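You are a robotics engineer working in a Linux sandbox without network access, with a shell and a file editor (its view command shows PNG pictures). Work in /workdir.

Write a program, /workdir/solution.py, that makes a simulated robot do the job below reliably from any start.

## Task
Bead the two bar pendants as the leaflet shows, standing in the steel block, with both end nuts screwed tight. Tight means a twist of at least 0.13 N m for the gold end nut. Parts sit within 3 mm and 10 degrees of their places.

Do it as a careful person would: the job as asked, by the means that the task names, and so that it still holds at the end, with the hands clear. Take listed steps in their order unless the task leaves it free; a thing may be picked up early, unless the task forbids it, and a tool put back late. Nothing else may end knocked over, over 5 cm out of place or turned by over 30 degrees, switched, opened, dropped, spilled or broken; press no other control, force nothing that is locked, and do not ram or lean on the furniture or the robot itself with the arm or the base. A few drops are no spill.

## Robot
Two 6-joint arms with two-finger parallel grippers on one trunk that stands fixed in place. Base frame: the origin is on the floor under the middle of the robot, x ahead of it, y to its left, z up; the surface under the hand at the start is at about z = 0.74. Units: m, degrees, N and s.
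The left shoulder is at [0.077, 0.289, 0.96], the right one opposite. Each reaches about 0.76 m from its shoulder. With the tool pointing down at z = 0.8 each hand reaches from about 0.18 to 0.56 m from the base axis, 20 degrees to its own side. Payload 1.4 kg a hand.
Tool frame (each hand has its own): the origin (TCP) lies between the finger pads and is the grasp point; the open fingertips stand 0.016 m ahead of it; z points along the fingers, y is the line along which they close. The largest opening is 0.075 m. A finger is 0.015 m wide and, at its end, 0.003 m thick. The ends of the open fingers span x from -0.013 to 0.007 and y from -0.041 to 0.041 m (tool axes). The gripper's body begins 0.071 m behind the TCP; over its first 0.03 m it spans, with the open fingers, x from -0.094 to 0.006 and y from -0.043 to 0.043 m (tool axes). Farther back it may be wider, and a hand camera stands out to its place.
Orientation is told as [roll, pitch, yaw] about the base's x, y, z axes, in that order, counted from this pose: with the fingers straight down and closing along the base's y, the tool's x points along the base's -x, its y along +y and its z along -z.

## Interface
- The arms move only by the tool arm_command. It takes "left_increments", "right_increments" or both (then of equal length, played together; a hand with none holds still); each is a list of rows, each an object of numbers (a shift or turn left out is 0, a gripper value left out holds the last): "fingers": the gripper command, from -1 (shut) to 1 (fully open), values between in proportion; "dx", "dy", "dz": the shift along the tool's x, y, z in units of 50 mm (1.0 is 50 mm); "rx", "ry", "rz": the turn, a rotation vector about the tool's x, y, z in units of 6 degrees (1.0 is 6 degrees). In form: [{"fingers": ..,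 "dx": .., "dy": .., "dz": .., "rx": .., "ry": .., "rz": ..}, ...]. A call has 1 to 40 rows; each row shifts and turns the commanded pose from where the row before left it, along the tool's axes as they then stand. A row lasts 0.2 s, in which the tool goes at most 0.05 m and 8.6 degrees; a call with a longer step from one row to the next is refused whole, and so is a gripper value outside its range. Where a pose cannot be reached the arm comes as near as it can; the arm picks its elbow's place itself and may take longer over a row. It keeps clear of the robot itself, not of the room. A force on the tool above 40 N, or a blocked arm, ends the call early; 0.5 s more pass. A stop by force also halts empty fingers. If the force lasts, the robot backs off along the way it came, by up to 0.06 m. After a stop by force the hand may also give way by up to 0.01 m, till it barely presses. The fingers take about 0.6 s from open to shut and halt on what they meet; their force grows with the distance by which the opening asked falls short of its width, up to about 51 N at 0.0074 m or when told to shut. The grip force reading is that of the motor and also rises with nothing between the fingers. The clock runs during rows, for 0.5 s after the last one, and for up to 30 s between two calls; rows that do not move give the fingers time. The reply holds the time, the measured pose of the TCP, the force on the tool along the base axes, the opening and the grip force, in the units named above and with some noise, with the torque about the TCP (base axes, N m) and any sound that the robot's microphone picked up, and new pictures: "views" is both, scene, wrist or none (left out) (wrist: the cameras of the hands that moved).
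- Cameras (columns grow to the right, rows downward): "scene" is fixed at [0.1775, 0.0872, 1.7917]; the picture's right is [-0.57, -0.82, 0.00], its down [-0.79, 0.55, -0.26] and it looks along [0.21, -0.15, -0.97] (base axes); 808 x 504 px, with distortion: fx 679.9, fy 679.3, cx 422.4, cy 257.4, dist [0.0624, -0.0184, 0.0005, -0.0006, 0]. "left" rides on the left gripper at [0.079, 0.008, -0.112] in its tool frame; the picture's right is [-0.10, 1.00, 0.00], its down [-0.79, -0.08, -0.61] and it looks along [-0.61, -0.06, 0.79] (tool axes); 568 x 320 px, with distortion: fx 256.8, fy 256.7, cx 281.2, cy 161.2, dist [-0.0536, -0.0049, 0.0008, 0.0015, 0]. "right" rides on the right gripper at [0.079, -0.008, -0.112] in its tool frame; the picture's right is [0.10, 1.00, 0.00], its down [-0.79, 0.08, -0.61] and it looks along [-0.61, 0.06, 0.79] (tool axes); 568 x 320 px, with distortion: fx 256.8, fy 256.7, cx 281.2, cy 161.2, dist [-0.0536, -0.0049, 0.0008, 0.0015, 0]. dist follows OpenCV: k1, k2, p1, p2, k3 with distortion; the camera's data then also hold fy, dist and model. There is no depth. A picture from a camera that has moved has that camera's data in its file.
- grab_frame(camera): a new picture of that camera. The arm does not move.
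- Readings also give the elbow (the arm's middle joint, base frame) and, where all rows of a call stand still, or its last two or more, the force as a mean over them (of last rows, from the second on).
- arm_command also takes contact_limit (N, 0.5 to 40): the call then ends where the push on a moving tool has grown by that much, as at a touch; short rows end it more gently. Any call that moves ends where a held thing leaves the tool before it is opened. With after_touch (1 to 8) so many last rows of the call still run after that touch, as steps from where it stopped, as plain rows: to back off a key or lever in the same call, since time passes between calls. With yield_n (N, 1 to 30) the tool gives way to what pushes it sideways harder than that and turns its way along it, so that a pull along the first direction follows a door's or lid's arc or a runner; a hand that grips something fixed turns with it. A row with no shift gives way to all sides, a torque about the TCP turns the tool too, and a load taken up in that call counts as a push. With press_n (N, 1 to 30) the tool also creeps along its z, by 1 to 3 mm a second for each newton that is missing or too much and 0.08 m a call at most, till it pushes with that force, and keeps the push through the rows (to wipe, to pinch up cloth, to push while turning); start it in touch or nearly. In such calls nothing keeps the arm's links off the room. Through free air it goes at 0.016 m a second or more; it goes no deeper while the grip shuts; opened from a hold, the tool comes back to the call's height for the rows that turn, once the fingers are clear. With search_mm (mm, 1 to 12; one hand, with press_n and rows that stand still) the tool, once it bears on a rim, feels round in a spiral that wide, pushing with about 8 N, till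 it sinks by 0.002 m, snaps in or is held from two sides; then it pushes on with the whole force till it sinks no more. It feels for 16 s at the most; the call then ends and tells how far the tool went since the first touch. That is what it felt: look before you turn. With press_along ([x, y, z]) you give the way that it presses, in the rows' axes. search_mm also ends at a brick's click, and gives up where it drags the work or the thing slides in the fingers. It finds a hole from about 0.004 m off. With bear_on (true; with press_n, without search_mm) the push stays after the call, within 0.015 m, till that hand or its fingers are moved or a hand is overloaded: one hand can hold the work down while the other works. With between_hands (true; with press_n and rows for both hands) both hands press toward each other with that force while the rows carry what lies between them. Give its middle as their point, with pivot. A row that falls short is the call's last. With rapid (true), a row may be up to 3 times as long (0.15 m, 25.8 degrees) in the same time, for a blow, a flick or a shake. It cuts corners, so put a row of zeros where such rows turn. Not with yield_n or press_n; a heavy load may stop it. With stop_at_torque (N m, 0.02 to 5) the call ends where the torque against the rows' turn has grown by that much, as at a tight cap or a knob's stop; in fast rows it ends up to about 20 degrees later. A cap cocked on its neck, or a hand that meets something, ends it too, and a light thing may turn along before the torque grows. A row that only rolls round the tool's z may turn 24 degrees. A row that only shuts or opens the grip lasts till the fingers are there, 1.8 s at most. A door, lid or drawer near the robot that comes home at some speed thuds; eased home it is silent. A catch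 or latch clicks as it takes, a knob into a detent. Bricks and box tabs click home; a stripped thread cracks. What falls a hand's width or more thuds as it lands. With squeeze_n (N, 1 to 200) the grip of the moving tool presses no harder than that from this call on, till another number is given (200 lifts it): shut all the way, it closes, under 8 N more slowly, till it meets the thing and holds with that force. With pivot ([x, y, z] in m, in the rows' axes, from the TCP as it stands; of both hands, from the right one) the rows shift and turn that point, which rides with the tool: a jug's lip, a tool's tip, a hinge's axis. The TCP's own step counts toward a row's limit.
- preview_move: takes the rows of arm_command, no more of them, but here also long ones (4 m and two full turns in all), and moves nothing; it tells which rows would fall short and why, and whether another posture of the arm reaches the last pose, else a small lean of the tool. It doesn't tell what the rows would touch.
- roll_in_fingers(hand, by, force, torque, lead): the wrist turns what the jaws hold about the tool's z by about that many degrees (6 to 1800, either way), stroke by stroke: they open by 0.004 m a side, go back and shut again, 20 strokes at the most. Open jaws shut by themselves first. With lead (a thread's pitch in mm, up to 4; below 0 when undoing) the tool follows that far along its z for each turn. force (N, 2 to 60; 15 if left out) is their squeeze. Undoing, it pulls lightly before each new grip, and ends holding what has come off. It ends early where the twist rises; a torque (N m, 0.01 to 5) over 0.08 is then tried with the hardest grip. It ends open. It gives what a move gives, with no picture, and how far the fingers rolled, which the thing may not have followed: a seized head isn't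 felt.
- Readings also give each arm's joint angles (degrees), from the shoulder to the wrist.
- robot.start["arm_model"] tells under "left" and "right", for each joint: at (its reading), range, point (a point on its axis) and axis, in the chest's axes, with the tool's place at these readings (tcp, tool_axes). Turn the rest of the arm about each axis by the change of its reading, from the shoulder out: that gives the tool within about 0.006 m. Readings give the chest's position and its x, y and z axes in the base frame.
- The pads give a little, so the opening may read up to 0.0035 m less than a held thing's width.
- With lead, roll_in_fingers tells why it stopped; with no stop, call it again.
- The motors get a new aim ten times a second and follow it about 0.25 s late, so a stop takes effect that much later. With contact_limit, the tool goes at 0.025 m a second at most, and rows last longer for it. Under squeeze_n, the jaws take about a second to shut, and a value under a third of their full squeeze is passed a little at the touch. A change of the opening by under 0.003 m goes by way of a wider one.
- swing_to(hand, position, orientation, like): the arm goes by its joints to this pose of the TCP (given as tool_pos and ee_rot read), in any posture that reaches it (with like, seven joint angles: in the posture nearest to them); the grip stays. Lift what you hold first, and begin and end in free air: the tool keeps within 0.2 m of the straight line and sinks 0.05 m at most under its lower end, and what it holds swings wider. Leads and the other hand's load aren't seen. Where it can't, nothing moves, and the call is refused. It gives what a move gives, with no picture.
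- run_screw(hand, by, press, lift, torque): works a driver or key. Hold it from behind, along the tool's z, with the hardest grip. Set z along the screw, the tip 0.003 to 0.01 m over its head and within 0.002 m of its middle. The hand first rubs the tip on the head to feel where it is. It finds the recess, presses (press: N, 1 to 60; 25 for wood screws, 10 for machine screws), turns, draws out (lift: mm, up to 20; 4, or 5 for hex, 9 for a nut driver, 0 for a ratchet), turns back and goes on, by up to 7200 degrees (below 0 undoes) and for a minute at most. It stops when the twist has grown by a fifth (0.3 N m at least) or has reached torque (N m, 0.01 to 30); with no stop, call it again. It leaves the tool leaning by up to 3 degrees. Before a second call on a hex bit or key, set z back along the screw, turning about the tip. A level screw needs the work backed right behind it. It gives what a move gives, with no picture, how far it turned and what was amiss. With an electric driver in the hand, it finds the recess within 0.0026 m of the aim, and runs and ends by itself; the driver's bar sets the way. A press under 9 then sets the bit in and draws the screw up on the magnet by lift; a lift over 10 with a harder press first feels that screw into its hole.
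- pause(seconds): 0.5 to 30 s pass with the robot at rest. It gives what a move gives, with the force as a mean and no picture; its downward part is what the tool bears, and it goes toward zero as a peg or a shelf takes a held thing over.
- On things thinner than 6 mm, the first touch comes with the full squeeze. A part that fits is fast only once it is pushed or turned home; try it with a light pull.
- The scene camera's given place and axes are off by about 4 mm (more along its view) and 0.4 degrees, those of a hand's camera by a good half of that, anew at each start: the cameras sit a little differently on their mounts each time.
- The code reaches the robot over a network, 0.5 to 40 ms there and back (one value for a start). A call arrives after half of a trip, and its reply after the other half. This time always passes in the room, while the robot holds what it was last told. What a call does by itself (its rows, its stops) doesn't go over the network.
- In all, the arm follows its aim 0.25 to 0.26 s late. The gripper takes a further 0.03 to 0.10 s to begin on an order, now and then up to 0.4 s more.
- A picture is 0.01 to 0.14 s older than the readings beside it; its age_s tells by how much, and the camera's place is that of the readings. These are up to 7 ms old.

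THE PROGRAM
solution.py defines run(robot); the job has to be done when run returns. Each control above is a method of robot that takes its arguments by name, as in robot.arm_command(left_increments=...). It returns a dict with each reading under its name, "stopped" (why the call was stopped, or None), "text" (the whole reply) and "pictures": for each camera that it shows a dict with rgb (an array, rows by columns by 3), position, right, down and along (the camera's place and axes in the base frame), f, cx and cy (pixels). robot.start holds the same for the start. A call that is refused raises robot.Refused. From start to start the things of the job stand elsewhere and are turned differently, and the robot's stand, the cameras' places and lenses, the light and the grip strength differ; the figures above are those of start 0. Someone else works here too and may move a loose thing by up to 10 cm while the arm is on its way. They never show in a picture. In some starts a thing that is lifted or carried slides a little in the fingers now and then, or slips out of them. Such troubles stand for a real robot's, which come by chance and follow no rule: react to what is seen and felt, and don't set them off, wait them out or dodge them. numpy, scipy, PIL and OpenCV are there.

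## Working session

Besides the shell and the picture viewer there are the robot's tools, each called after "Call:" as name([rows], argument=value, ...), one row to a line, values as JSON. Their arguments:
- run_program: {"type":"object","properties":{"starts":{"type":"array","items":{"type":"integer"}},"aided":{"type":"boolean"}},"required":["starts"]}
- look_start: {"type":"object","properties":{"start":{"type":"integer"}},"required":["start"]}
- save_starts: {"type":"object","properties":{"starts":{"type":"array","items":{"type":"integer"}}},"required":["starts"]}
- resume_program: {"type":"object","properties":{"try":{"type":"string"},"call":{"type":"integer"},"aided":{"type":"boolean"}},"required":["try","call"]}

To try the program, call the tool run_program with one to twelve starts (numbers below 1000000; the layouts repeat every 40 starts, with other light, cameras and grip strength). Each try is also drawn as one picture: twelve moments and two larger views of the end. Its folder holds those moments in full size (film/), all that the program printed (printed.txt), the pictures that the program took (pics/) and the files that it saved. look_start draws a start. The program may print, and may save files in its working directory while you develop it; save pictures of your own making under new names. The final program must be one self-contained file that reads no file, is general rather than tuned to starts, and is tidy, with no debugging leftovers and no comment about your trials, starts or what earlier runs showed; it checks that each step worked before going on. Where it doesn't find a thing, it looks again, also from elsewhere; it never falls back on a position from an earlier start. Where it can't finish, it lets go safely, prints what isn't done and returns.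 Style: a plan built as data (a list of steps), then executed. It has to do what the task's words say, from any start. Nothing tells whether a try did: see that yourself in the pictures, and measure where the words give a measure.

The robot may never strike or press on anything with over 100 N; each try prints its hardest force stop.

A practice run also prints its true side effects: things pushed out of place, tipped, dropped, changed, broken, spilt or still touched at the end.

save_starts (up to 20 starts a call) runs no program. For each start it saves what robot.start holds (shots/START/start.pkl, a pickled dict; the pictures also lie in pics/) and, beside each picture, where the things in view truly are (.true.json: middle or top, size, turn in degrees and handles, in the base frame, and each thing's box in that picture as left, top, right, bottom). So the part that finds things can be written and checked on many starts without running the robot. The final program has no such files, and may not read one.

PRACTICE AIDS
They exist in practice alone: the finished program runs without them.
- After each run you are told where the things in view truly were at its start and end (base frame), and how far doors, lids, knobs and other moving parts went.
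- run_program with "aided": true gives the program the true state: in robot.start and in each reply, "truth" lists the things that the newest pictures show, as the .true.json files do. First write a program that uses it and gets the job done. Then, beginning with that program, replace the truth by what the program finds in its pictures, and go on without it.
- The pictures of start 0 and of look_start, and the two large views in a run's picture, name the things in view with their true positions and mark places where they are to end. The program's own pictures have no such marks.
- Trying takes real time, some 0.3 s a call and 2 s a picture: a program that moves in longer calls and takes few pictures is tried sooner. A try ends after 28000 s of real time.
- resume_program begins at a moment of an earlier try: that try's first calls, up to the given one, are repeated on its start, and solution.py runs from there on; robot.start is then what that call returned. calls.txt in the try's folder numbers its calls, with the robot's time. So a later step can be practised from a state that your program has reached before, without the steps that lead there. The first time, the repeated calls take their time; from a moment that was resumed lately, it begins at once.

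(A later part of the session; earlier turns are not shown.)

```bash
cd /workdir && cat src/00_head.py src/10_geometry.py src/20_camera.py src/30_fixtures.py
```

```text
"""Bead two bar pendants, standing in the steel block, and screw their end nuts tight."""
import copy
from collections import namedtuple
from itertools import product

import cv2
import numpy as np
from scipy.spatial.transform import Rotation

UP = np.array([0.0, 0.0, 1.0])
HANDS = ("left", "right")


class Trouble(Exception):
    """A step did not work."""
# ---------------------------------------------------------------- geometry

DOWN = np.diag([-1.0, 1.0, -1.0])


def rot_x(a):
    c, s = np.cos(a), np.sin(a)
    return np.array([[1, 0, 0], [0, c, -s], [0, s, c]])


def rot_y(a):
    c, s = np.cos(a), np.sin(a)
    return np.array([[c, 0, s], [0, 1, 0], [-s, 0, c]])


def rot_z(a):
    c, s = np.cos(a), np.sin(a)
    return np.array([[c, -s, 0], [s, c, 0], [0, 0, 1]])


def rot(vector):
    return cv2.Rodrigues(np.array(vector, float))[0]


def rot_vector(matrix):
    return Rotation.from_matrix(matrix).as_rotvec()


def norm(v):
    return np.linalg.norm(v, axis=-1)


def unit(v):
    return np.asarray(v) / np.maximum(norm(v), 1e-12)[..., None]


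def flat(v):
    return np.asarray(v) * [1, 1, 0]


def angle_between(a, b):
    return np.degrees(np.arccos(np.clip(unit(a) @ unit(b), -1, 1)))


def turn_between(a, b):
    """The least rotation that takes direction a to direction b."""
    return rot(unit(np.cross(a, b)) * np.radians(angle_between(a, b)))


def attitude(yaw, lean):
    """Tool axes with the camera facing along yaw and the fingers leaning that way (degrees)."""
    return rot_z(np.radians(yaw)) @ rot_y(-np.radians(lean)) @ DOWN


def yaw_and_lean(R):
    yaw = np.arctan2(-R[0, 1], R[1, 1])
    return np.degrees(yaw), np.degrees(np.arctan2(-R[2, 0], -R[2, 2]))


def pose_for(point, place, R):
    """The pose that brings a point of the tool to a place."""
    return place - R @ point, R


def box_distance(beyond):
    """Distance from a box, given how far a point is beyond it along each axis."""
    return norm(np.maximum(beyond, 0)) + np.minimum(beyond.max(-1), 0)


def between(a, b, t):
    """The pose a fraction t of the way from pose a to pose b."""
    return a[0] + t * (b[0] - a[0]), rot(t * rot_vector(b[1] @ a[1].T)) @ a[1]


# ---------------------------------------------------------------- kinematics

BASE = {"left": np.array([0.06, 0.3, 0.96]), "right": np.array([0.06, -0.3, 0.96])}
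SHOULDER = np.array([0.02, 0, 0])
UPPER_ARM = np.array([0, 0, 0.264])
FOREARM = np.array([0.245, 0, 0.06])
WRIST = np.array([0, 0, -0.074])
WRIST_TO_TCP = np.array([0.044, 0, 0.1663])
JOINT_SIGNS = {"left": np.array([-1, 1, 1, 1, 1, 1]), "right": np.array([1, 1, 1, 1, -1, -1])}
JOINT_ZEROS = np.array([0, 0, 90, 90, 90, 0])
JOINT_LOW = np.radians([-140, -88, -70, -178, -88, -118])
JOINT_HIGH = np.radians([140, 118, 85, -2, 88, 118])


def chain(hand, q):
    """Places of shoulder, elbow, forearm's end, wrist and TCP; the wrist's and the tool's axes."""
    turn = rot_z(q[0])
    shoulder = BASE[hand] + turn @ SHOULDER
    elbow = shoulder + turn @ rot_y(q[1]) @ UPPER_ARM
    fore = elbow + turn @ rot_y(q[1] + q[2]) @ FOREARM
    wrist_axes = turn @ rot_y(q[1] + q[2] + q[3])
    wrist = fore + wrist_axes @ WRIST
    axes = wrist_axes @ rot_x(q[4]) @ rot_z(q[5]) @ DOWN
    return np.array([shoulder, elbow, fore, wrist, wrist + axes @ WRIST_TO_TCP]), wrist_axes, axes


def forward(hand, q):
    points, _, axes = chain(hand, q)
    return points[4], axes


def inverse(hand, pose):
    """Joint angles for a pose; out of reach, the elbow comes out straight, beyond its limit."""
    wrist = pose[0] - pose[1] @ WRIST_TO_TCP - BASE[hand]
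    turn = np.arctan2(wrist[1], wrist[0])
    m = rot_z(-turn) @ pose[1] @ DOWN
    pitch = np.arctan2(m[0, 2], m[2, 2])
    end = rot_z(-turn) @ wrist - rot_y(pitch) @ WRIST - SHOULDER
    a, b = norm(UPPER_ARM), norm(FOREARM)
    bend = np.arccos(np.clip((end @ end - a * a - b * b) / (2 * a * b), -1, 1))
    lift = np.arctan2(end[0], end[2]) - np.arctan2(b * np.sin(bend), a + b * np.cos(bend))
    elbow = bend - np.arctan2(FOREARM[0], FOREARM[2])
    return np.array([turn, lift, elbow, pitch - lift - elbow,
                     np.arcsin(np.clip(-m[1, 2], -1, 1)), np.arctan2(m[1, 0], m[1, 1])])


def jacobian(hand, q):
    """Shift and turn of the tool for each joint."""
    points, wrist_axes, axes = chain(hand, q)
    side = wrist_axes[:, 1]
    spins = np.array([UP, side, side, side, wrist_axes[:, 0], -axes[:, 2]])
    pivots = np.array([BASE[hand], *points[:4], points[3]])
    return np.vstack([np.cross(spins, points[4] - pivots).T, spins.T])


def gravity_load(hand, q):
    """Rough torque of the arm's own weight on joints 2 to 5 (N m)."""
    points, wrist_axes, axes = chain(hand, q)
    centres = np.vstack([(points[:3] + points[1:4]) / 2, points[3] + 0.07 * axes[:, 2]])
    weights = np.array([12.0, 10.0, 8.0, 8.0])
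    levers = [weights[i:] @ (centres[i:] - points[i]) for i in range(4)]
    spins = [wrist_axes[:, 1]] * 3 + [wrist_axes[:, 0]]
    return np.array([v[0] * s[1] - v[1] * s[0] for v, s in zip(levers, spins)])
# ---------------------------------------------------------------- pictures

class View:
    """A picture with its camera's lens and pose."""

    def __init__(self, picture):
        self.rgb = picture["rgb"]
        self.light = ((self.rgb / 140.0) ** 1.3 / 1.3).astype(np.float32)
        self.p = np.array(picture["position"], float)
        u, _, v = np.linalg.svd(np.array([picture["right"], picture["down"], picture["along"]]).T)
        self.R = u @ v
        self.f = np.array([picture["f"], picture.get("fy", picture["f"])])
        self.c = np.array([picture["cx"], picture["cy"]])
        self.dist = np.array(picture.get("dist", np.zeros(5)), float)
        self.hidden = np.zeros(self.rgb.shape[:2], bool)

    def at(self, p, R):
        view = copy.copy(self)
        view.p, view.R = p, R
        return view

    def nudged(self, d):
        return self.at(self.p + d[:3], rot(d[3:6]) @ self.R)

    def pixels(self, local):
        z = np.maximum(local[..., 2], 1e-3)
        x, y = np.clip(local[..., 0] / z, -1.7, 1.7), np.clip(local[..., 1] / z, -1.2, 1.2)
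        k, r = self.dist, x * x + y * y
        g = 1 + k[0] * r + k[1] * r * r
        return np.stack([x * g + 2 * k[2] * x * y + k[3] * (r + 2 * x * x),
                         y * g + k[2] * (r + 2 * y * y) + 2 * k[3] * x * y], -1) * self.f + self.c

    def project(self, points):
        return self.pixels((points - self.p) @ self.R)

    def depth(self, points):
        return (points - self.p) @ self.R[:, 2]

    def rays(self, uv):
        uv = np.asarray(uv, float)
        lens = np.array([[self.f[0], 0, self.c[0]], [0, self.f[1], self.c[1]], [0, 0, 1]])
        xy = cv2.undistortPoints(uv.reshape(-1, 1, 2), lens, self.dist).reshape(uv.shape)
        return unit(np.concatenate([xy, np.ones_like(xy[..., :1])], -1)) @ self.R.T

    def on_level(self, uv, z):
        rays = self.rays(uv)
        return self.p + rays * ((z - self.p[2]) / np.minimum(rays[..., 2], -1e-3))[..., None]

    def shows(self, points, margin=4):
        """Whether points lie in the picture and are not behind the hand."""
        uv = self.project(points)
        size = np.array(self.hidden.shape[::-1])
        inside = ((uv > margin) & (uv < size - 1 - margin)).all(-1) & (self.depth(points) > 0.03)
        at = np.clip(uv, 0, size - 1).round().astype(int)
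        return inside & ~self.hidden[at[..., 1], at[..., 0]]


def sample(image, uv):
    """Bilinear values of an image at pixel places of any shape."""
    places = uv.reshape(-1, 2).astype(np.float32)
    n = len(places)
    padded = np.vstack([places, np.zeros((1000 - n % 1000, 2), np.float32)])
    values = cv2.remap(image, padded.reshape(-1, 1000, 2), None, cv2.INTER_LINEAR,
                       borderMode=cv2.BORDER_REPLICATE)
    values = values.reshape(len(padded), -1)
    return values[:n].reshape(*uv.shape[:-1], values.shape[1])


def find_edges(image, uv, along, reach):
    """For each expected edge point: the edge found across it, the normal and a weight."""
    normal = along[:, ::-1] * [-1, 1]
    steps = np.arange(-reach - 1.5, reach + 1.6, 0.5)
    line = uv[:, None] + steps[:, None] * normal[:, None]
    profile = sum(sample(image, line + side * along[:, None]) for side in (-1.2, 0, 1.2)) / 3
    slope = profile[:, 4:] + profile[:, 3:-1] - profile[:, 1:-3] - profile[:, :-4]
    steps = steps[2:-2]
    strength = np.sqrt(slope.mean(2) ** 2 + 4 * slope.var(2)) / 3
    middle = strength[:, 1:-1]
    score = ((middle >= strength[:, 2:]) & (middle > strength[:, :-2])) * np.sqrt(middle)
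    score = score * np.exp(-(steps[1:-1] / reach) ** 2)
    best, rows = score.argmax(1) + 1, np.arange(len(uv))
    a, b, c = (strength[rows, best + i] for i in (-1, 0, 1))
    offset = steps[best] + np.clip(0.25 * (a - c) / np.minimum(a - 2 * b + c, -1e-6), -0.5, 0.5)
    contrast = b / (profile.mean((1, 2)) + 0.1) * (score.max(1) > 0)
    return uv + offset[:, None] * normal, normal, np.clip((contrast - 0.008) / 0.03, 0, 1)


def fit_edges(image, outline, prior, reaches, bias=0.15):
    """Fit a model's parameters, as changes from their expected values, to a picture's edges.

    outline(d) picks the edge points seen at parameters d; it returns a function that gives their
    pixels for any parameters, their directions in the picture, and the edge that each is on.
    Returns the parameters, the picture's information on them, which points fit, and their edges.
    """
    d, held = np.zeros(len(prior)), np.linalg.inv(prior)
    for reach in reaches:
        pixels, along, edge = outline(d)
        if len(edge) < 4:
            return d, np.zeros_like(prior), np.zeros(len(edge), bool), edge
        uv = pixels(d)
        found, normal, trust = find_edges(image, uv, along, reach)
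        slopes = np.stack([((pixels(d + 1e-5 * e) - uv) * normal).sum(1) / 1e-5
                           for e in np.eye(len(d))], 1)
        miss = ((uv - found) * normal).sum(1) - slopes @ d
        for narrowing in (2.5, 3.5, 5, 7):
            scale = max(0.45, reach / narrowing)
            weight = trust / (1 + ((miss + slopes @ d) / scale) ** 2) ** 2 / 0.4 ** 2
            weight /= 1 + 0.5 * bias ** 2 * np.bincount(edge, weight)[edge]
            information = slopes.T @ (weight[:, None] * slopes)
            d = -np.linalg.solve(information + held, slopes.T @ (weight * miss))
    return d, information, (abs(miss + slopes @ d) < 0.8) & (trust > 0.2), edge


# ---------------------------------------------------------------- the hand in its own camera

FINGER_OUTER = np.array([[6.6, 3.22, 13], [6.6, 4.49, 6], [6.55, 5.55, 0], [6.56, 6.96, -8],
                         [6.7, 7.67, -12], [6.8, 9.18, -16], [6.8, 14.2, -28],
                         [6.76, 20.06, -42]]) / 1000
FINGER_INNER = np.array([[-49.2, 2.22, -34], [-37, 1.46, -20], [-22.4, 0.45, -4],
                         [-15.24, 0.08, 4], [-9.8, 0.12, 10]]) / 1000
FINGER_END = np.array([[6.17, 1.0, 15.96], [6.17, 1.6, 15.96]]) / 1000
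FINGER_SECTIONS = [(16, -6, 2.6), (-12, -30, 7.7), (-50, -68, 23), (-80, -90, 25)]
MAX_OPENING = 0.0755


def nominal_mount(hand):
    """The camera's pose in the tool frame."""
    s = 1 if hand == "left" else -1
    along = unit([-0.6088, -0.0595 * s, 0.7911])
    down = unit(np.cross(along, [-0.0973 * s, 0.9952, 0]))
    return np.array([0.0796, 0.0078 * s, -0.1122]), np.array([np.cross(down, along), down, along]).T


def hand_hulls(opening):
    """Convex pieces of fingers and gripper body in the tool frame."""
    hulls = [np.array([[x, y, z] for x in (0.007, -0.094) for y in (-0.045, 0.045)
                       for z in (-0.066, -0.105)])]
    for side in (-1, 1):
        rings = [[[x / 1000, side * (opening / 2 + y / 1000), z / 1000]
                  for x in (6.7, far) for y in (0, thick)] for z, far, thick in FINGER_SECTIONS]
        hulls += [np.array(a + b) for a, b in zip(rings, rings[1:])]
    return hulls


def cover(view, hulls, grow):
    """Mask of the pixels that convex pieces cover."""
    mask = np.zeros(view.rgb.shape[:2], np.uint8)
    for hull in hulls:
        corners = cv2.convexHull((view.project(hull) * 8).round().astype(np.int32))
        cv2.fillConvexPoly(mask, corners, 1, shift=3)
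    return cv2.dilate(mask, cv2.getStructuringElement(cv2.MORPH_ELLIPSE, (2 * grow + 1,) * 2)) > 0


def fit_mount(view, opening, prior, reaches):
    """Correct a view, posed in the tool frame, by the outline of the empty fingers."""
    points, ahead, edges = [], [], []
    for side in (-1, 1):
        for line, count in ((FINGER_OUTER, 36), (FINGER_INNER, 24), (FINGER_END, 3)):
            line = (line + [0, opening / 2, 0]) * [1, side, 1]
            run = np.r_[0, np.cumsum(norm(np.diff(line, axis=0)))]
            along = np.array([np.interp(np.linspace(0, run[-1], count), run, c) for c in line.T]).T
            points.append(along)
            ahead.append(along + 1e-4 * unit(np.gradient(along, axis=0)))
            edges.append(np.full(count, len(edges)))
    points, ahead, edges = np.vstack(points), np.vstack(ahead), np.hstack(edges)

    def pixels(d):
        return view.nudged(d).project(points)

    def outline(d):
        return pixels, unit(view.nudged(d).project(ahead) - pixels(d)), edges

    return fit_edges(view.light, outline, prior, reaches)
# ---------------------------------------------------------------- board, block and stand

TABLE_Z, BOARD_Z, STAND_Z, BLOCK_Z = 0.74, 0.75, 0.7642, 0.776
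BOARD_HALF = np.array([0.11, 0.31])
STAND_HALF = np.array([0.016, 0.05])
BLOCK_HALF = np.array([0.032, 0.065])
SLOT_HALF = np.array([0.0024, 0.0065])
STAND_ON_BOARD = np.array([0.05, -0.2003, 0])
BLOCK_ON_BOARD = np.array([0.01, 0, 0])
SLOT_Y = {"left": 0.035, "right": -0.035}
BARS_IN_STAND = np.array([[0, 0.03, STAND_Z], [0, -0.03, STAND_Z]])
PINS = np.array([[x, y, BOARD_Z + 0.004] for x in (-0.055, 0, 0.055)
                 for y in (0.126, 0.174, 0.222, 0.27) if x < 0.05 or y > 0.2])
CORNERS = np.array([[-1, -1], [1, -1], [1, 1], [-1, 1]])


class Box:
    """An upright box; place is (x, y, yaw)."""

    def __init__(self, place, half, foot, top):
        self.place, self.half, self.foot, self.top = np.array(place, float), half, foot, top
        self.R = rot_z(place[2])

    def point(self, local):
        return flat(self.place) + np.asarray(local) @ self.R.T

    def local(self, points):
        return (points - flat(self.place)) @ self.R

    def part(self, offset, half, foot, top):
        return Box(self.point(offset) + UP * (self.place[2] + offset[2]) - UP * offset[2],
                   half, foot, top)

    def corners(self, z):
        return self.point(np.c_[CORNERS * self.half, np.full(4, z)])

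    def outside(self, points):
        """Level distance from the footprint; below zero inside it."""
        return box_distance(abs(self.local(points)[..., :2]) - self.half)

    def distance(self, points):
        return box_distance(np.stack([self.outside(points), points[..., 2] - self.top], -1))

    def edges(self, eye):
        """The edges that show from a place."""
        foot, top = self.corners(self.foot), self.corners(self.top)
        facing = [np.cross(top[(i + 1) % 4] - top[i], UP) @ (eye - top[i]) > 0 for i in range(4)]
        edges = [(top[i], top[(i + 1) % 4]) for i in range(4)]
        if self.foot < self.top:
            edges += [(foot[i], foot[(i + 1) % 4]) for i in range(4) if facing[i]]
            edges += [(foot[i], top[i]) for i in range(4) if facing[i] != facing[i - 1]]
        return edges

    def hides(self, points, eye, margin=0.002):
        start = self.local(points)
        way = self.local(eye) - start + 1e-9
        a = (np.r_[-self.half, self.foot] - margin - start) / way
        b = (np.r_[self.half, self.top] + margin - start) / way
        enter, leave = np.minimum(a, b).max(-1), np.maximum(a, b).min(-1)
        return (enter < leave) & (leave > 0)


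class Fixtures:
    """The board with the bars' stand on it, and the block."""

    def __init__(self, board, block=None):
        self.board = Box(board, BOARD_HALF, TABLE_Z + 0.0003, BOARD_Z - 0.0003)
        self.stand = self.board.part(STAND_ON_BOARD, STAND_HALF, BOARD_Z + 0.0007, STAND_Z)
        if block is None:
            block = self.board.part(BLOCK_ON_BOARD, BLOCK_HALF, 0, 0).place
        self.block = Box(block, BLOCK_HALF, BOARD_Z + 0.0007, BLOCK_Z)
        self.slots = {side: self.block.part([0, y, 0], SLOT_HALF, BLOCK_Z, BLOCK_Z)
                      for side, y in SLOT_Y.items()}

    def slot(self, side):
        return self.slots[side].point(UP * BLOCK_Z)

    def ground(self, points):
        """Height of the surface at these places."""
        z = np.full(np.shape(points)[:-1], TABLE_Z)
        for box, top in ((self.board, BOARD_Z), (self.stand, STAND_Z), (self.block, BLOCK_Z)):
            z = np.where(box.outside(points) < 0, top, z)
        return z

    def edge_points(self, view, empty_slots=(), gap=4):
        """Points on the edges that a view shows: places, directions, edge numbers, on-block flags."""
        boxes = [self.board, self.stand, self.block] + [self.slots[s] for s in empty_slots]
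        t = np.linspace(0, 1, 100)
        points, ahead, numbers, on_block = [], [], [], []
        for k, box in enumerate(boxes):
            for i, (a, b) in enumerate(box.edges(view.p)):
                line = a + t[:, None] * (b - a)
                steps = norm(np.diff(view.project(line), axis=0)) * (view.depth(line[1:]) > 0.03)
                run = np.r_[0, np.cumsum(steps)]
                if run[-1] < 6:
                    continue
                n = max(1, int((run[-1] - 4) / gap))
                share = np.interp(2 + (np.arange(n) + 0.5) / n * (run[-1] - 4), run, t)
                line = a + share[:, None] * (b - a)
                seen = view.shows(line)
                for other in (self.stand, self.block):
                    if other is not box and k < 3:
                        seen &= ~other.hides(line, view.p)
                points.append(line[seen])
                ahead.append(line[seen] + 1e-4 * unit(b - a))
                numbers.append(np.full(seen.sum(), 20 * k + i))
                on_block.append(np.full(seen.sum(), k >= 2))
        if not points:
            return np.zeros((0, 3)), np.zeros((0, 2)), np.zeros(0, int), np.zeros(0, bool)
        points = np.vstack(points)
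        along = unit(view.project(np.vstack(ahead)) - view.project(points))
        return points, along, np.hstack(numbers), np.hstack(on_block)


def edge_field(view, blur=1.5):
    """The picture's gradient, nearly of unit length on any clear edge."""
    grey = cv2.GaussianBlur(np.log(view.rgb.astype(np.float32) + 20).mean(2), (0, 0), blur)
    field = np.dstack([cv2.Sobel(grey, cv2.CV_32F, 1, 0), cv2.Sobel(grey, cv2.CV_32F, 0, 1)]) / 8
    field *= ~view.hidden[..., None]
    field[[0, -1]] = field[:, [0, -1]] = 0
    return field / (norm(field)[..., None] + 0.006)


def edge_support(field, uv, along):
    gradient = sample(field, uv)
    return (gradient ** 2).sum(-1) - 2 * (gradient * along).sum(-1) ** 2


def rough_turn(view, fixtures, span=32):
    """The turn of the camera that best lays the fixtures' edges on the picture's."""
    whole = copy.copy(view)
    whole.hidden = np.zeros_like(view.hidden)
    points, along, _, on_block = fixtures.edge_points(whole, gap=6)
    field, steps = edge_field(view), np.arange(-span, span + 1, 2.0) / view.f[0]
    best, turn = -np.inf, np.zeros(3)
    for roll in np.radians([-4.5, -3, -1.5, 0, 1.5, 3, 4.5]):
        turns = np.array([[a, b, roll] for a in steps for b in steps])
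        uv = view.pixels((points - view.p) @ view.R @ Rotation.from_rotvec(turns).as_matrix())
        score = edge_support(field, uv, along) @ (1.0 + on_block)
        if score.max() > best:
            best, turn = score.max(), turns[score.argmax()]
    return view.R @ turn


def fit_fixtures(view, fixtures, prior, reaches, empty_slots=(), start=np.zeros(9)):
    """Fit the camera's pose (six numbers) and the block's place (three) to a picture."""
    def outline(d):
        now = Fixtures(fixtures.board.place, fixtures.block.place + start[6:] + d[6:])
        points, along, edge, on_block = now.edge_points(view.nudged(start + d), empty_slots)
        in_block = now.block.local(points[on_block])

        def pixels(e):
            place = fixtures.block.place + start[6:] + e[6:]
            points[on_block] = flat(place) + in_block @ rot_z(place[2]).T
            return view.nudged(start + e).project(points)

        return pixels, along, edge

    d, information, fits, edge = fit_edges(view.light, outline, prior, reaches)
    return start + d, information, fits, edge


def board_guesses(view, count=3):
    """The likeliest places of the board in a picture: a dark slab, with the orange stand on it."""
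    cell, half = 0.004, 96
    x, y = np.meshgrid(np.arange(-0.15, 1.02, cell), np.arange(-0.75, 0.75, cell), indexing="ij")
    plane = np.dstack([x, y, np.full_like(x, BOARD_Z)])
    logs = np.log(sample(view.rgb.astype(np.float32), view.project(plane)) + 20)
    seen = view.shows(plane).astype(np.uint8)

    def slopes(image, seen=None):
        image = cv2.GaussianBlur(image.astype(np.float32), (0, 0), 1.2)
        field = np.dstack([cv2.Sobel(image, cv2.CV_32F, 1, 0), cv2.Sobel(image, cv2.CV_32F, 0, 1)]) / 8
        if seen is not None:
            field *= cv2.erode(seen, np.ones((7, 7)))[..., None] / (norm(field)[..., None] + 0.02)
        return field

    field = np.dstack([slopes(-logs.mean(2), seen), slopes(logs[..., 0] - logs[..., 2], seen)])
    patch = np.dstack([*np.mgrid[-half:half + 1, -half:half + 1] * cell, np.zeros((2 * half + 1,) * 2)])
    yaws, scores = np.radians(np.arange(-24, 24.1, 1.5)), []
    for yaw in yaws:
        fixtures = Fixtures([0, 0, yaw])
        board, stand = (np.clip(0.5 - box.outside(patch) / cell, 0, 1)
                        for box in (fixtures.board, fixtures.stand))
        scores.append(cv2.matchTemplate(field, np.dstack([slopes(board), slopes(stand)]), cv2.TM_CCORR))
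    scores, guesses = np.array(scores), []
    for _ in range(count):
        k, i, j = np.unravel_index(scores.argmax(), scores.shape)
        guesses.append(np.array([x[i + half, 0], y[0, j + half], yaws[k]]))
        scores[:, max(i - 8, 0):i + 9, max(j - 8, 0):j + 9] = -np.inf
    return guesses
```

```bash
cd /workdir && cat src/35_parts.py src/40_arm.py
```

```text
# ---------------------------------------------------------------- beads, nuts and bars

def rings(profile, count=40):
    """Points on a turned shape about z, from (radius, height) pairs in mm."""
    a = np.linspace(0, 2 * np.pi, count, endpoint=False)
    return np.vstack([np.c_[r * np.cos(a), r * np.sin(a), np.full(count, z)] for r, z in profile]) / 1000


Kind = namedtuple("Kind", "points half radius width squeeze")
BEAD = Kind(rings([(r, s * z) for r, z in ((5.3, 6), (6.4, 5.5), (7.1, 4.4), (7.4, 2)) for s in (-1, 1)]),
            0.006, 0.0075, 0.0137, 15)
NUT = Kind(rings([(6.5, -8)] + [(6.5 * np.cos(a), 1.5 + 6.5 * np.sin(a)) for a in np.linspace(0, 1.5, 8)]),
           0.008, 0.0065, 0.0124, 20)
BAR = Kind(rings([(7, -4.5), (7, 4.5)]), 0.0045, 0.007, 0.013, 30)
ROD = rings([(1.5, -20), (1.5, -0.8), (0.9, 0)], 16)
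TAB_LENGTH, BAR_HEIGHT = 0.012, 0.064


class Part:
    """A bead (named by its colour), a nut, or a bar, whose middle is taken to be its collar's."""

    def __init__(self, name, centre, axis=UP):
        self.name, self.centre, self.axis = name, np.array(centre, float), np.array(axis, float)
        self.kind = {"nut": NUT, "bar": BAR}.get(name, BEAD)

    def moved(self, centre, axis=None):
        return Part(self.name, centre, self.axis if axis is None else axis)

    @property
    def tilt(self):
        return angle_between(self.axis, UP)

    @property
    def points(self):
        return self.centre + self.kind.points @ turn_between(UP, self.axis).T

    @property
    def depth(self):
        """How far its lowest point is below its middle."""
        return self.centre[2] - self.points[:, 2].min()

    def balls(self):
        """Balls (x, y, z, radius) that take up its room."""
        balls = [np.r_[self.centre, 0.008]]
        if self.kind is BAR:
            balls += [np.r_[self.centre + h * self.axis, 0.004] for h in np.arange(0.008, 0.06, 0.005)]
        return balls


def silhouette(view, points, gap=1.5):
    """Evenly spaced points on the outline of a convex shape, and its directions in the picture."""
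    uv = view.project(points)
    loop = cv2.convexHull(uv.astype(np.float32), returnPoints=False)[:, 0]
    loop = np.r_[loop, loop[0]]
    run = np.r_[0, np.cumsum(norm(np.diff(uv[loop], axis=0)))]
    at = np.linspace(0, run[-1], max(12, int(run[-1] / gap)), endpoint=False)
    line = np.array([np.interp(at, run, c) for c in points[loop].T]).T
    uv = view.project(line)
    return line, unit(np.roll(uv, -1, 0) - np.roll(uv, 1, 0))


def fit_shape(view, points, prior, reaches):
    """Fit the shift of a convex shape to a picture."""
    def outline(d):
        line, along = silhouette(view, points + d)
        seen = view.shows(line)
        sector = (np.arange(len(line)) * 8 // len(line))[seen]
        return (lambda e: view.project(line[seen] - d + e)), along[seen], sector

    return fit_edges(view.light, outline, prior, reaches)
# ---------------------------------------------------------------- where the hands truly are

class Calibration:
    """Kalman estimate of both arms' errors and of the block's place, refined by every picture."""

    OFFSET, SAG, PLAY, LOCAL = slice(0, 6), slice(6, 10), slice(10, 16), slice(16, 22)
    TOOL, ROOT, SIZE = slice(22, 28), slice(28, 34), 34
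    SPREAD = np.r_[np.radians([1.5, 3, 3, 3, 2, 1] + [0.25, 0.3, 0.4, 0.7] + [0.06] * 6 + [0.1] * 6),
                   [0.002] * 3, np.radians([0.7] * 3), [0.01] * 3, np.radians([0.5] * 3)]

    def __init__(self):
        self.index = {hand: np.arange(self.SIZE) + i * self.SIZE for i, hand in enumerate(HANDS)}
        self.start_over(np.zeros(3))

    def start_over(self, board):
        """Know nothing but the board's place."""
        arm = np.zeros(self.SIZE)
        arm[self.SAG], arm[self.PLAY] = np.radians(0.15), np.radians(-0.08)
        self.board = board
        self.x = np.r_[arm, arm, Fixtures(board).block.place]
        self.P = np.diag(np.r_[self.SPREAD, self.SPREAD, 0.002, 0.002, 0.015] ** 2)
        self.seen_at = {}

    def fixtures(self):
        return Fixtures(self.board, self.x[-3:])

    def bend(self, hand, q, play, e):
        return (e[self.OFFSET] + e[self.LOCAL] + e[self.PLAY] * play
                + np.r_[0, e[self.SAG] * gravity_load(hand, q), 0])

    def true_pose(self, hand, q, play, e=None):
        e = self.x[self.index[hand]] if e is None else e
        p, R = forward(hand, q + self.bend(hand, q, play, e))
        tool, root = e[self.TOOL], e[self.ROOT]
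        tip = rot(root[3:])
        return BASE[hand] + root[:3] + tip @ (p + R @ tool[:3] - BASE[hand]), tip @ R @ rot(tool[3:])

    def joints_for(self, hand, pose, play=0.0):
        """The joint readings at which the tool truly has this pose."""
        e = self.x[self.index[hand]]
        tool, root = e[self.TOOL], e[self.ROOT]
        tip = rot(root[3:]).T
        R = tip @ pose[1] @ rot(tool[3:]).T
        q = inverse(hand, (BASE[hand] + tip @ (pose[0] - root[:3] - BASE[hand]) - R @ tool[:3], R))
        return q - self.bend(hand, q - self.bend(hand, q, play, e), play, e)

    def forget(self, hand, q):
        """The local part of the error fades as the arm leaves the place of its last picture."""
        moved = norm(q - self.seen_at.get(hand, q))
        self.seen_at[hand] = q
        keep = 0.97 * np.exp(-moved / 0.3)
        i = self.index[hand][self.LOCAL]
        self.x[i] *= keep
        self.P[i] *= keep
        self.P[:, i] *= keep
        self.P[i, i] += (1 - keep ** 2) * self.SPREAD[self.LOCAL] ** 2

    def camera_pose(self, arm, e=None):
        p, R = self.true_pose(arm.hand, arm.q, arm.play, e)
        return p + R @ arm.mount[0], R @ arm.mount[1]

    def touched(self, arm, point, z):
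        """Learn from a point of the tool being at a known height."""
        def height(e):
            p, R = self.true_pose(arm.hand, arm.q, arm.play, e)
            return p[2] + R[2] @ point

        self.forget(arm.hand, arm.q)
        index, slopes = self.index[arm.hand], np.zeros(len(self.x))
        now = height(self.x[index])
        slopes[index] = [(height(self.x[index] + step) - now) / 1e-5 for step in 1e-5 * np.eye(self.SIZE)]
        gain = self.P @ slopes / (slopes @ self.P @ slopes + 0.0004 ** 2)
        self.x += gain * (z - now)
        self.P -= np.outer(gain, slopes @ self.P)

    def locate(self, arm, view, empty_slots):
        """Pose a hand's picture by the fixtures in it, and learn from it. Tells if they fitted."""
        index = self.index[arm.hand]
        self.forget(arm.hand, arm.q)
        view.p, view.R = self.camera_pose(arm)
        slopes = np.zeros((9, len(self.x)))
        slopes[6:, -3:] = np.eye(3)
        for i, step in zip(index, 1e-5 * np.eye(self.SIZE)):
            p, R = self.camera_pose(arm, self.x[index] + step)
            spin = R @ view.R.T
            slopes[:6, i] = np.r_[p - view.p, spin[2, 1], spin[0, 2], spin[1, 0]] / 1e-5
        prior = slopes @ self.P @ slopes.T
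        fixtures = self.fixtures()
        doubt = np.sqrt(np.trace(prior[3:6, 3:6])) * view.f[0]
        result = None
        if doubt < 6:
            result = fit_fixtures(view, fixtures, prior, (5, 3, 2, 2), empty_slots)
        if result is None or result[2].sum() < 0.6 * len(result[2]):
            turn = rough_turn(view, fixtures, 32 if doubt > 6 else 12)
            loose = prior + np.diag([0.003] * 3 + [0.02] * 3 + [0] * 3) ** 2
            result = fit_fixtures(view, fixtures, loose, (8, 6, 4, 3, 2, 2), empty_slots,
                                  np.r_[0, 0, 0, turn, 0, 0, 0])
        d, information, fits, edge = result
        view.fits, view.edge = fits, edge
        if fits.sum() < max(25, 0.55 * len(fits)):
            return False
        gain = self.P @ slopes.T @ np.linalg.solve(np.eye(9) + information @ prior, information)
        if doubt < 6:
            self.x += self.P @ slopes.T @ np.linalg.solve(prior, d)
        else:
            self.x += gain @ d
        self.P -= gain @ slopes @ self.P
        self.P = (self.P + self.P.T) / 2
        view.p, view.R = self.camera_pose(arm)
        return True


# ---------------------------------------------------------------- moving an arm

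TRAVEL_Z = 0.9
TRUNK_CORNER = np.array([0.164, 0.855])
BULKY_POINTS = np.array([[0.086, y, -0.117, 0.017] for y in (-0.008, 0.008)]
                        + [[x, s * y, z, 0.004] for s in (-1, 1) for x, y, z in (
                            (0.007, 0.035, 0.016), (0.007, 0.057, -0.055), (-0.092, 0.057, -0.055),
                            (0.007, 0.045, -0.1), (-0.092, 0.045, -0.1))])


class Arm:
    """One arm, moved to true poses, with the friction of its joints fed forward."""

    FRICTION = np.radians([0.3, 0.72, 0.45, 0.25, 0.45, 0.35])
    STIFFNESS = np.array([80.0, 80, 80, 10, 10, 10])
    PLAY_WIDTH = np.radians(0.1)

    def __init__(self, robot, hand, calibration):
        self.robot, self.hand, self.calibration = robot, hand, calibration
        self.mount = nominal_mount(hand)
        self.mount_doubt = np.diag([0.002, 0.0015, 0.0025] + [0.004] * 3) ** 2
        self.lag = {1: self.FRICTION.copy(), -1: -self.FRICTION}
        self.q, self.play = None, np.zeros(6)
        self.read(robot.start)
        self.aim, self.anchored = None, False

    def read(self, reply):
        """Take over the readings; joint angles and tool pose together give finer joint angles."""
        hand = self.hand
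        coarse = np.delete(reply[hand + "_joint angles"], 2)
        coarse = np.radians(coarse - JOINT_ZEROS) * JOINT_SIGNS[hand]
        turn = Rotation.from_euler("xyz", reply[hand + "_ee_rot"], degrees=True).as_matrix()
        p, R = forward(hand, coarse)
        weight = np.array([10.0] * 3 + [1.0] * 3)
        miss = np.r_[reply[hand + "_tool_pos"] - p, rot_vector(turn @ DOWN @ R.T)] * weight
        slopes = jacobian(hand, coarse) * weight[:, None]
        q = coarse + np.linalg.solve(slopes.T @ slopes + np.eye(6), slopes.T @ miss)
        if self.q is not None:
            self.play = np.clip(self.play + (q - self.q) / self.PLAY_WIDTH, -1, 1)
        self.q, self.reply = q, reply
        self.opening = reply[hand + "_opening"]

    @property
    def pose(self):
        return self.calibration.true_pose(self.hand, self.q, self.play)

    def place(self, point):
        """Where a point of the tool is."""
        p, R = self.pose
        return p + R @ point

    def reaches(self, pose, margin=5.0):
        """Whether a pose is so many degrees inside the joints' limits, and clear of the trunk."""
        q = self.calibration.joints_for(self.hand, pose)
        points, _, R = chain(self.hand, q)
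        if (min((q - JOINT_LOW).min(), (JOINT_HIGH - q).min()) < np.radians(margin)
                or norm(points[4] - pose[0]) > 0.06 or norm(flat(points[3] - BASE[self.hand])) < 0.2):
            return False
        beyond = (points[4] + BULKY_POINTS[:, :3] @ R.T)[:, ::2] - TRUNK_CORNER
        return bool((box_distance(beyond) > BULKY_POINTS[:, 3] + 0.001 * margin).all())

    def eased(self, pose):
        """A pose near this one, at its height, that is well in reach."""
        base = BASE[self.hand]
        easy = (flat(base) + 0.36 * unit(flat(pose[0] - base)) + UP * pose[0][2],
                attitude(self.bearing(pose[0]), 15))
        trials = (between(pose, easy, t) for t in np.arange(0, 1, 0.04))
        return next((trial for trial in trials if self.reaches(trial)), easy)

    def way_up(self, pose):
        """Poses from a low pose up to the height of travel."""
        p, R = pose
        heights = [z for z in p[2] + np.array([0.012, 0.035, 0.07, 0.11]) if z < TRAVEL_Z - 0.01]
        way = [(flat(p) + UP * z, R) for z in heights + [max(TRAVEL_Z, p[2])]]
        return [self.eased(step) if step[0][2] > p[2] + 0.02 else step for step in way]

    def bearing(self, point):
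        way = point - BASE[self.hand]
        return np.degrees(np.arctan2(way[1], way[0]))

    def anchor(self):
        """Give the motors an aim that is known: the pose that they are at."""
        self.aim = forward(self.hand, self.q)
        angles = Rotation.from_matrix(self.aim[1] @ DOWN).as_euler("xyz", degrees=True)
        try:
            self.read(self.robot.swing_to(hand=self.hand, position=self.aim[0].tolist(),
                                          orientation=angles.tolist()))
            self.anchored = True
        except self.robot.Refused:
            self.anchored = False

    def row_to(self, q):
        """Rows that take the motors' aim to these joint angles; the robot rounds them as here."""
        goal = forward(self.hand, q)
        start = self.aim
        n = int(max(norm(goal[0] - start[0]) / 0.048, norm(rot_vector(goal[1] @ start[1].T)) / 0.145)) + 1
        rows = []
        for i in range(n):
            p, R = between(start, goal, (i + 1) / n)
            shift = ((p - self.aim[0]) @ self.aim[1]).round(4)
            turn = np.degrees(rot_vector(self.aim[1].T @ R)).round(2)
            rows.append(dict(zip(("dx", "dy", "dz", "rx", "ry", "rz"), np.r_[shift / 0.05, turn / 6].tolist())))
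            self.aim = self.aim[0] + self.aim[1] @ shift, self.aim[1] @ rot(np.radians(turn))
        return rows

    def send(self, rows, look=False, **options):
        """Play rows; tells whether all of them ran."""
        if look:
            rows = rows + [{"dx": 0.0}]
        for first in range(0, len(rows), 40):
            views = "wrist" if look and first + 40 >= len(rows) else "none"
            reply = self.robot.arm_command(**{self.hand + "_increments": rows[first:first + 40]},
                                           views=views, **options)
            self.read(reply)
            if reply["stopped"] or "as far as the arm can" in reply["text"]:
                self.anchor()
                return False
        return True

    def follow(self, poses, step=0.03, turn=6.0, opening=None, push=None, look=False, **options):
        """Move the tool along straight lines through true poses, pushing with a force at the end."""
        hand, model = self.hand, self.calibration
        path, last = [], self.pose
        for pose in poses:
            angle = np.degrees(norm(rot_vector(pose[1] @ last[1].T)))
            n = int(max(norm(pose[0] - last[0]) / step, angle / turn)) + 1
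            path += [between(last, pose, (i + 1) / n) for i in range(n)]
            last = pose
        slack = model.x[model.index[hand]][model.PLAY]
        link, rows = self.q + slack * self.play, []
        centre, width = (self.lag[1] + self.lag[-1]) / 2, (self.lag[1] - self.lag[-1]) / 2
        way, travel = np.zeros(6), np.zeros(6)
        for i, pose in enumerate(path):
            goal = model.joints_for(hand, pose)
            change, link = goal - link, goal
            travel = np.where(change * travel > 0, travel + change, change)
            way = np.clip(travel / np.radians(0.04), -1, 1)
            if i == 0:
                rows += self.row_to(self.q + centre + 0.7 * width * way)
            aim = goal - slack * way + centre + width * way
            if push is not None and i == len(path) - 1:
                aim = aim + jacobian(hand, goal)[:3].T @ push / self.STIFFNESS
            rows += self.row_to(aim)
        if opening is not None:
            rows[0]["fingers"] = float(np.clip(2 * opening / MAX_OPENING - 1, -1, 1))
        done = self.send(rows, look, **options)
        self.last_aim, self.last_travel = aim, travel
        return done

    def learn_friction(self):
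        """After a move through free air: note how far each joint stayed behind its aim."""
        behind = self.last_aim - self.q
        for sign in (1, -1):
            moved = (sign * self.last_travel > np.radians(0.5)) & (abs(behind) < np.radians(2.5))
            self.lag[sign] += 0.15 * moved * (behind - self.lag[sign])

    def go(self, *poses, **options):
        """Move through free air."""
        if not self.follow(poses, **options):
            raise Trouble(f"the {self.hand} arm was stopped on its way")
        if self.anchored:
            self.learn_friction()
        else:
            self.anchor()

    def travel(self, goal, **options):
        """Go up, across and down to a pose."""
        up, down = self.way_up(self.pose), self.way_up(goal)[::-1]
        ends = []
        for p, R in (up[-1], down[0]):
            yaw, lean = yaw_and_lean(R)
            ends.append(np.r_[p, (yaw - self.bearing(p) + 180) % 360 - 180, lean])
        change = abs(ends[1] - ends[0])
        count = int(max(norm(change[:3]) / 0.038, norm(change[3:]) / 7)) + 1
        across = [self.eased((v[:3], attitude(self.bearing(v[:3]) + v[3], v[4])))
                  for v in np.linspace(*ends, count + 1)[1:-1]]
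        self.go(*up, *across, *down, goal, step=0.042, turn=8.3, **options)

    def press_down(self, point, place, R, most=0.008):
        """Lower a point of the tool onto a place till it bears on something. Tells if it does."""
        for depth in np.arange(0.004, most + 0.0045, 0.0025):
            self.follow([pose_for(point, place - depth * UP, R)], step=0.0025)
            if self.place(point)[2] - (place[2] - depth) > 0.003:
                return True
        return False

    def fingers(self, opening, look=False, **options):
        value = float(np.clip(2 * opening / MAX_OPENING - 1, -1, 1))
        self.send([{"fingers": value}, {"dx": 0.0}], look, **options)

    def picture(self):
        """The newest picture, posed in the tool frame, with the hand marked."""
        pictures = self.reply.get("pictures") or {}
        if self.hand not in pictures:
            pictures = self.robot.grab_frame(camera=self.hand)["pictures"]
        view = View(pictures[self.hand]).at(*self.mount)
        view.hidden = cover(view, hand_hulls(self.opening), 4)
        return view

    def learn_mount(self):
        """Find where the camera sits from a picture of the open, empty fingers."""
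        view = self.picture()
        first = np.trace(self.mount_doubt[:3, :3]) > 0.002 ** 2
        d, information, fits, _ = fit_mount(view, self.opening, self.mount_doubt,
                                            (10, 8, 6, 4, 3, 2, 2) if first else (3, 2, 2))
        if fits.mean() > 0.7:
            view = view.nudged(d)
            self.mount = view.p, view.R
            self.mount_doubt = np.linalg.inv(np.linalg.inv(self.mount_doubt) + information)
        return fits.mean() > 0.7
```

```bash
cd /workdir && cat src/50_space.py src/55_choices.py src/90_plan.py
```

```text
# ---------------------------------------------------------------- room for the hand

PAD_EDGE, FINGER_TIP = 0.0067, 0.016
BODY_BOXES = np.array([[[-0.094, -0.045, -0.11], [0.007, 0.045, -0.066]],
                       [[0.0, -0.021, -0.133], [0.099, 0.021, -0.103]]])


def finger_section(z):
    """The far edge and the thickness of a finger at places along it."""
    along, far, thick = np.array(FINGER_SECTIONS[::-1]).T / 1000
    return np.interp(z, along, far), np.interp(z, along, thick)


def fingertip(R):
    """The lowest point of the fingertips' ends, midway between them, in the tool frame."""
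    return np.array([0.0062 if R[2, 0] < 0 else -0.006, 0, FINGER_TIP])


def pad_point(R, height, shift):
    """The point of the pads that is at a height above the fingertips, a shift ahead of the middle."""
    up, corner = R[2], fingertip(R)
    x = -0.0028 * up[0] - shift
    return np.array([x, 0, corner[2] + (height - up[0] * (x - corner[0])) / up[2]])


class Space:
    """What stands in a hand's way: the fixtures, balls for small things, and the things around."""

    def __init__(self, fixtures, balls):
        self.fixtures = fixtures
        self.balls = np.vstack([np.c_[fixtures.board.point(PINS), np.full(len(PINS), 0.0025)], *balls])

    def clearance(self, pose, narrow, wide, floor):
        """The least gap to the hand while it opens from narrow to wide; its tips may be on the floor."""
        p, R = pose
        centres, radii = (self.balls[:, :3] - p) @ R, self.balls[:, 3]
        x, y, z = centres.T
        far, thick = finger_section(z)
        gaps = [box_distance(np.c_[np.maximum(x - PAD_EDGE, 0.76 * (far - x)),
                                   np.maximum(narrow / 2 - abs(y), abs(y) - wide / 2 - thick),
                                   np.maximum(z - FINGER_TIP, -0.085 - z)]) - radii]
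        gaps += [box_distance(np.maximum(low - centres, centres - high)) - radii - 0.003
                 for low, high in BODY_BOXES]
        fingers, body = self.hand_points(pose, narrow, wide)
        gaps.append(body[:, 2] - self.fixtures.ground(body) - 0.004)
        for box in (self.fixtures.board, self.fixtures.stand, self.fixtures.block):
            if box.top > floor + 0.002:
                gaps += [box.distance(fingers), box.distance(body) - 0.004]
        return np.hstack(gaps).min()

    @staticmethod
    def hand_points(pose, narrow, wide):
        """Points on the fingers' edges, and on the corners of the gripper's body and the camera."""
        z = np.r_[np.arange(16, -31, -3), -40, -50, -65, -80] / 1000
        far, thick = finger_section(z)
        fingers = np.vstack([np.c_[PAD_EDGE + t * (far - PAD_EDGE), side * y, z] for side in (-1, 1)
                             for t in (0, 0.5, 1) for y in (narrow / 2 + 0 * z, wide / 2 + thick)])
        body = [corner for box in BODY_BOXES for corner in product(*box.T)]
        body += [(-0.09, side * (wide / 2 + 0.024), -0.055) for side in (-1, 1)]
        return pose[0] + fingers @ pose[1].T, pose[0] + np.array(body) @ pose[1].T

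    def overhang(self, pose, wide, place):
        """How far the hand stands out past a place toward the leaflet or the things beside the board."""
        x, y, z = self.fixtures.board.local(np.vstack(self.hand_points(pose, 0, wide))).T
        at = self.fixtures.board.local(place)
        ahead = (x - 0.5 * (z - TABLE_Z)).max() - max(0.15, at[0] + 0.016)
        aside = (abs(y) * (z < TABLE_Z + 0.07)).max() - max(0.42, abs(at[1]) + 0.03)
        return max(ahead, aside, 0)

    def risk(self, arm, pose, narrow, wide, floor):
        """A cost for coming down to a pose: none with room to spare, infinite if it can't be done."""
        if not (arm.reaches(pose) and arm.reaches((pose[0] + 0.012 * UP, pose[1]))):
            return np.inf
        gap = self.clearance(pose, narrow, wide, floor)
        if gap > 0:
            gap = min(gap, *(self.clearance(step, wide, wide, floor) for step in arm.way_up(pose)[1:]))
        if gap < 0:
            return np.inf
        return 8 * max(0, 1 - gap / 0.005) ** 2 + self.overhang(pose, wide, pose[0]) / 0.01


def cheapest(options, extra_cost):
    """Of (cost, option) pairs, the option that costs least once its extra cost is added; or None."""
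    best, choice = np.inf, None
    for cost, option in sorted(options, key=lambda pair: pair[0]):
        if cost >= best:
            break
        cost += extra_cost(option)
        if cost < best:
            best, choice = cost, option
    return choice
# ---------------------------------------------------------------- choosing grips and places

Grip = namedtuple("Grip", "arm R point opening")
Hold = namedtuple("Hold", "arm part point axis")
LEANS = (-28, -22, -15, -7, 0, 6, 12, 17, 21, 25, 28, 33, 38, 42, 45)
STRINGING_LEANS = (11, 29)
TURNS = (0, 15, -15, 30, -30, 45, -45, 60, -60, 75, -75, 90, -90)
TURNING_SPOT = {"left": np.array([0.375, 0.27, BOARD_Z]), "right": np.array([0.375, -0.27, BOARD_Z])}


def upright_lean(hold):
    """The lean of the tool at which the held part stands upright."""
    lean = np.degrees(np.arctan2(-hold.axis[0], -hold.axis[2]))
    return (lean + 80) % 180 - 80 if hold.part.kind is BEAD else lean


class Choices:
    """Ways to take a part toward one of the two slots, with the room as it is now."""

    def __init__(self, arms, fixtures, others, strung, side):
        self.arms, self.fixtures, self.side = arms, fixtures, side
        loose = [ball for part in others for ball in part.balls()]
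        bars = {s: [np.r_[fixtures.slot(s) + h * UP, 0.009] for h in np.arange(0, 0.071, 0.01)]
                for s in HANDS if strung[s]}
        self.space = Space(fixtures, loose + sum(bars.values(), []))
        bars.pop(side, None)
        self.slot_space = Space(fixtures, loose + sum(bars.values(), []))
        self.spots = self.free_spots()
        self.known = {}

    def over_slot(self, hold, yaw=None):
        """The tool's axes for putting a held part on, or None if that can't be done as it is held."""
        arm, lean, slot = hold.arm, upright_lean(hold), self.fixtures.slot(self.side)
        if abs(hold.axis[1]) > 0.3 or not STRINGING_LEANS[0] < lean < STRINGING_LEANS[1]:
            return None
        if hold.part.kind is BAR:
            heights = (0.005, 0.032)
            yaws = [yaw + np.degrees(self.fixtures.block.place[2]) + half for half in (0, 180)]
        else:
            heights = (0.036, BAR_HEIGHT + 0.022)
            yaws = [arm.bearing(slot) + turn for turn in TURNS[:7]]
        for R in (attitude(yaw, lean) for yaw in yaws):
            low, high = (pose_for(hold.point, slot + h * UP, R) for h in heights)
            if arm.reaches(high) and self.slot_space.risk(arm, low, 0.013, 0.024, BLOCK_Z) < 2:
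                return R
        return None

    def free_spots(self):
        """Places on the board with nothing near them."""
        fixtures = self.fixtures
        grid = product(np.linspace(-0.084, 0.084, 7), np.linspace(-0.28, 0.28, 21), [BOARD_Z])
        spots = fixtures.board.point(np.array(list(grid)))
        balls = self.space.balls
        gap = (norm(flat(spots[:, None] - balls[:, :3])) - 2.5 * balls[:, 3]).min(1)
        return spots[(gap > 0.022) & (fixtures.block.outside(spots) > 0.03)
                     & (fixtures.stand.outside(spots) > 0.03)]

    def handy(self, spot):
        """Whether an arm could take an upright part straight from a spot to the slot."""
        key = tuple(spot)
            ends = (spot + 0.01 * UP, self.fixtures.slot(self.side) + 0.09 * UP)
            self.known[key] = any(all(arm.reaches((p, attitude(arm.bearing(p), 22)), 7) for p in ends)
                                  for arm in self.arms.values())

    def put_down(self, hold):
        """(cost, place of the part's middle, the tool's axes) for putting a held part on the board.

        It is stood upright where the wrist allows, else laid where the next grip can do that.
        """
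        arm, slot = hold.arm, self.fixtures.slot(self.side)
        by_ends = abs(hold.axis[1]) > 0.7
        options = []
        for lean in LEANS:
            tilt = 90 if by_ends else abs((upright_lean(hold) - lean + 180) % 360 - 180)
            stands = tilt < 27
            if not stands and abs(tilt - 90) > 20:
                continue
            cost = (tilt / 10 if stands else 8 + abs(tilt - 90) / 8) + abs(lean - 12) / 60
            for spot, turn in product(self.spots, TURNS[:1] + TURNS[3:5] + TURNS[7:9]):
                if stands:
                    away = 5 * norm(spot - slot) + 3 * (not self.handy(spot))
                else:
                    away = 15 * norm(spot - TURNING_SPOT[arm.hand])
                options.append((cost + away + abs(turn) / 60, (cost + away, spot, turn, lean)))

        def placing(option):
            cost, spot, turn, lean = option
            R = attitude(arm.bearing(spot) + turn, lean)
            height = max(hold.part.moved(spot, R @ hold.axis).depth, R[2] @ (hold.point - fingertip(R)))
            return cost, spot + height * UP, R

        def risk(option):
            _, place, R = placing(option)
            return self.space.risk(arm, pose_for(hold.point, place, R), 0.013, 0.026, BOARD_Z)

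        choice = cheapest(options, risk)
        return choice and placing(choice)

    def onward_cost(self, hold, yaw):
        """The cost of what must follow a grip."""
        bar = hold.part.kind is BAR
        key = (hold.arm.hand, round(upright_lean(hold)), abs(hold.axis[1]) > 0.7, bar and round(yaw))
            if self.over_slot(hold, yaw - np.degrees(self.fixtures.stand.place[2])) is not None:
                self.known[key] = 0
            else:
                placing = None if bar else self.put_down(hold)
                self.known[key] = 5 + placing[0] if placing else np.inf

    def grip(self, part, last_arm):
        """The best way to grip a part, or None."""
        floor = float(self.fixtures.ground(part.centre))
        height = max(part.centre[2] - floor, 0.0055)
        options = []
        for arm in self.arms.values():
            bearing = arm.bearing(part.centre)
            turns = TURNS
            if part.tilt > 15:
                along = np.degrees(np.arctan2(part.axis[1], part.axis[0])) - bearing
                turns = (along + np.arange(0, 360, 90 if abs(part.tilt - 90) < 15 else 180) + 180) % 360 - 180
            for turn, lean, shift, opening in product(turns, LEANS, (0, 0.0025, -0.0025), (0.027, 0.022)):
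                cost = (abs(lean - 20) / 12 + abs(turn) / 60 + abs(shift) / 0.003
                        + (opening < 0.025) + 0.3 * (arm is not last_arm))
                options.append((cost, (arm, bearing + turn, lean, shift, opening)))

        def grip_of(option):
            arm, yaw, lean, shift, opening = option
            R = attitude(yaw, lean)
            by_ends = abs(part.axis @ R[:, 1]) > 0.7
            return Grip(arm, R, pad_point(R, height, shift), opening + 0.003 * by_ends)

        def extra_cost(option):
            arm, R, point, opening = grip_of(option)
            pose = pose_for(point, flat(part.centre) + (floor + height) * UP, R)
            cost = self.space.risk(arm, pose, part.kind.width, opening, floor)
            if cost == np.inf:
                return cost
            tips = pose[0] + (fingertip(R) + np.outer([-0.5, 0.5], [0, opening, 0])) @ R.T
            if floor == BOARD_Z:
                cost += np.clip(1 + self.fixtures.board.outside(tips).min() / 0.004, 0, 2) * 4
            return cost + self.onward_cost(Hold(arm, part, point, part.axis @ R), option[1])

        choice = cheapest(options, extra_cost)
        return choice and grip_of(choice)
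# ---------------------------------------------------------------- the plan

PLAN = [
    (Job.seat, "bar", "left"), (Job.seat, "bar", "right"),
    (Job.string, "red", "left"), (Job.string, "green", "right"),
    (Job.string, "white", "left"), (Job.string, "blue", "right"),
    (Job.string, "black", "left"), (Job.string, "yellow", "right"),
    (Job.string, "white", "left"), (Job.string, "blue", "right"),
    (Job.cap, "nut", "left"), (Job.cap, "nut", "right"),
]


def run(robot):
    job = Job(robot)
    job.get_bearings()
    for skill, name, side in PLAN:
        log("=====", skill.__name__, name, side)
        skill(job, name, side)
    job.park()
```

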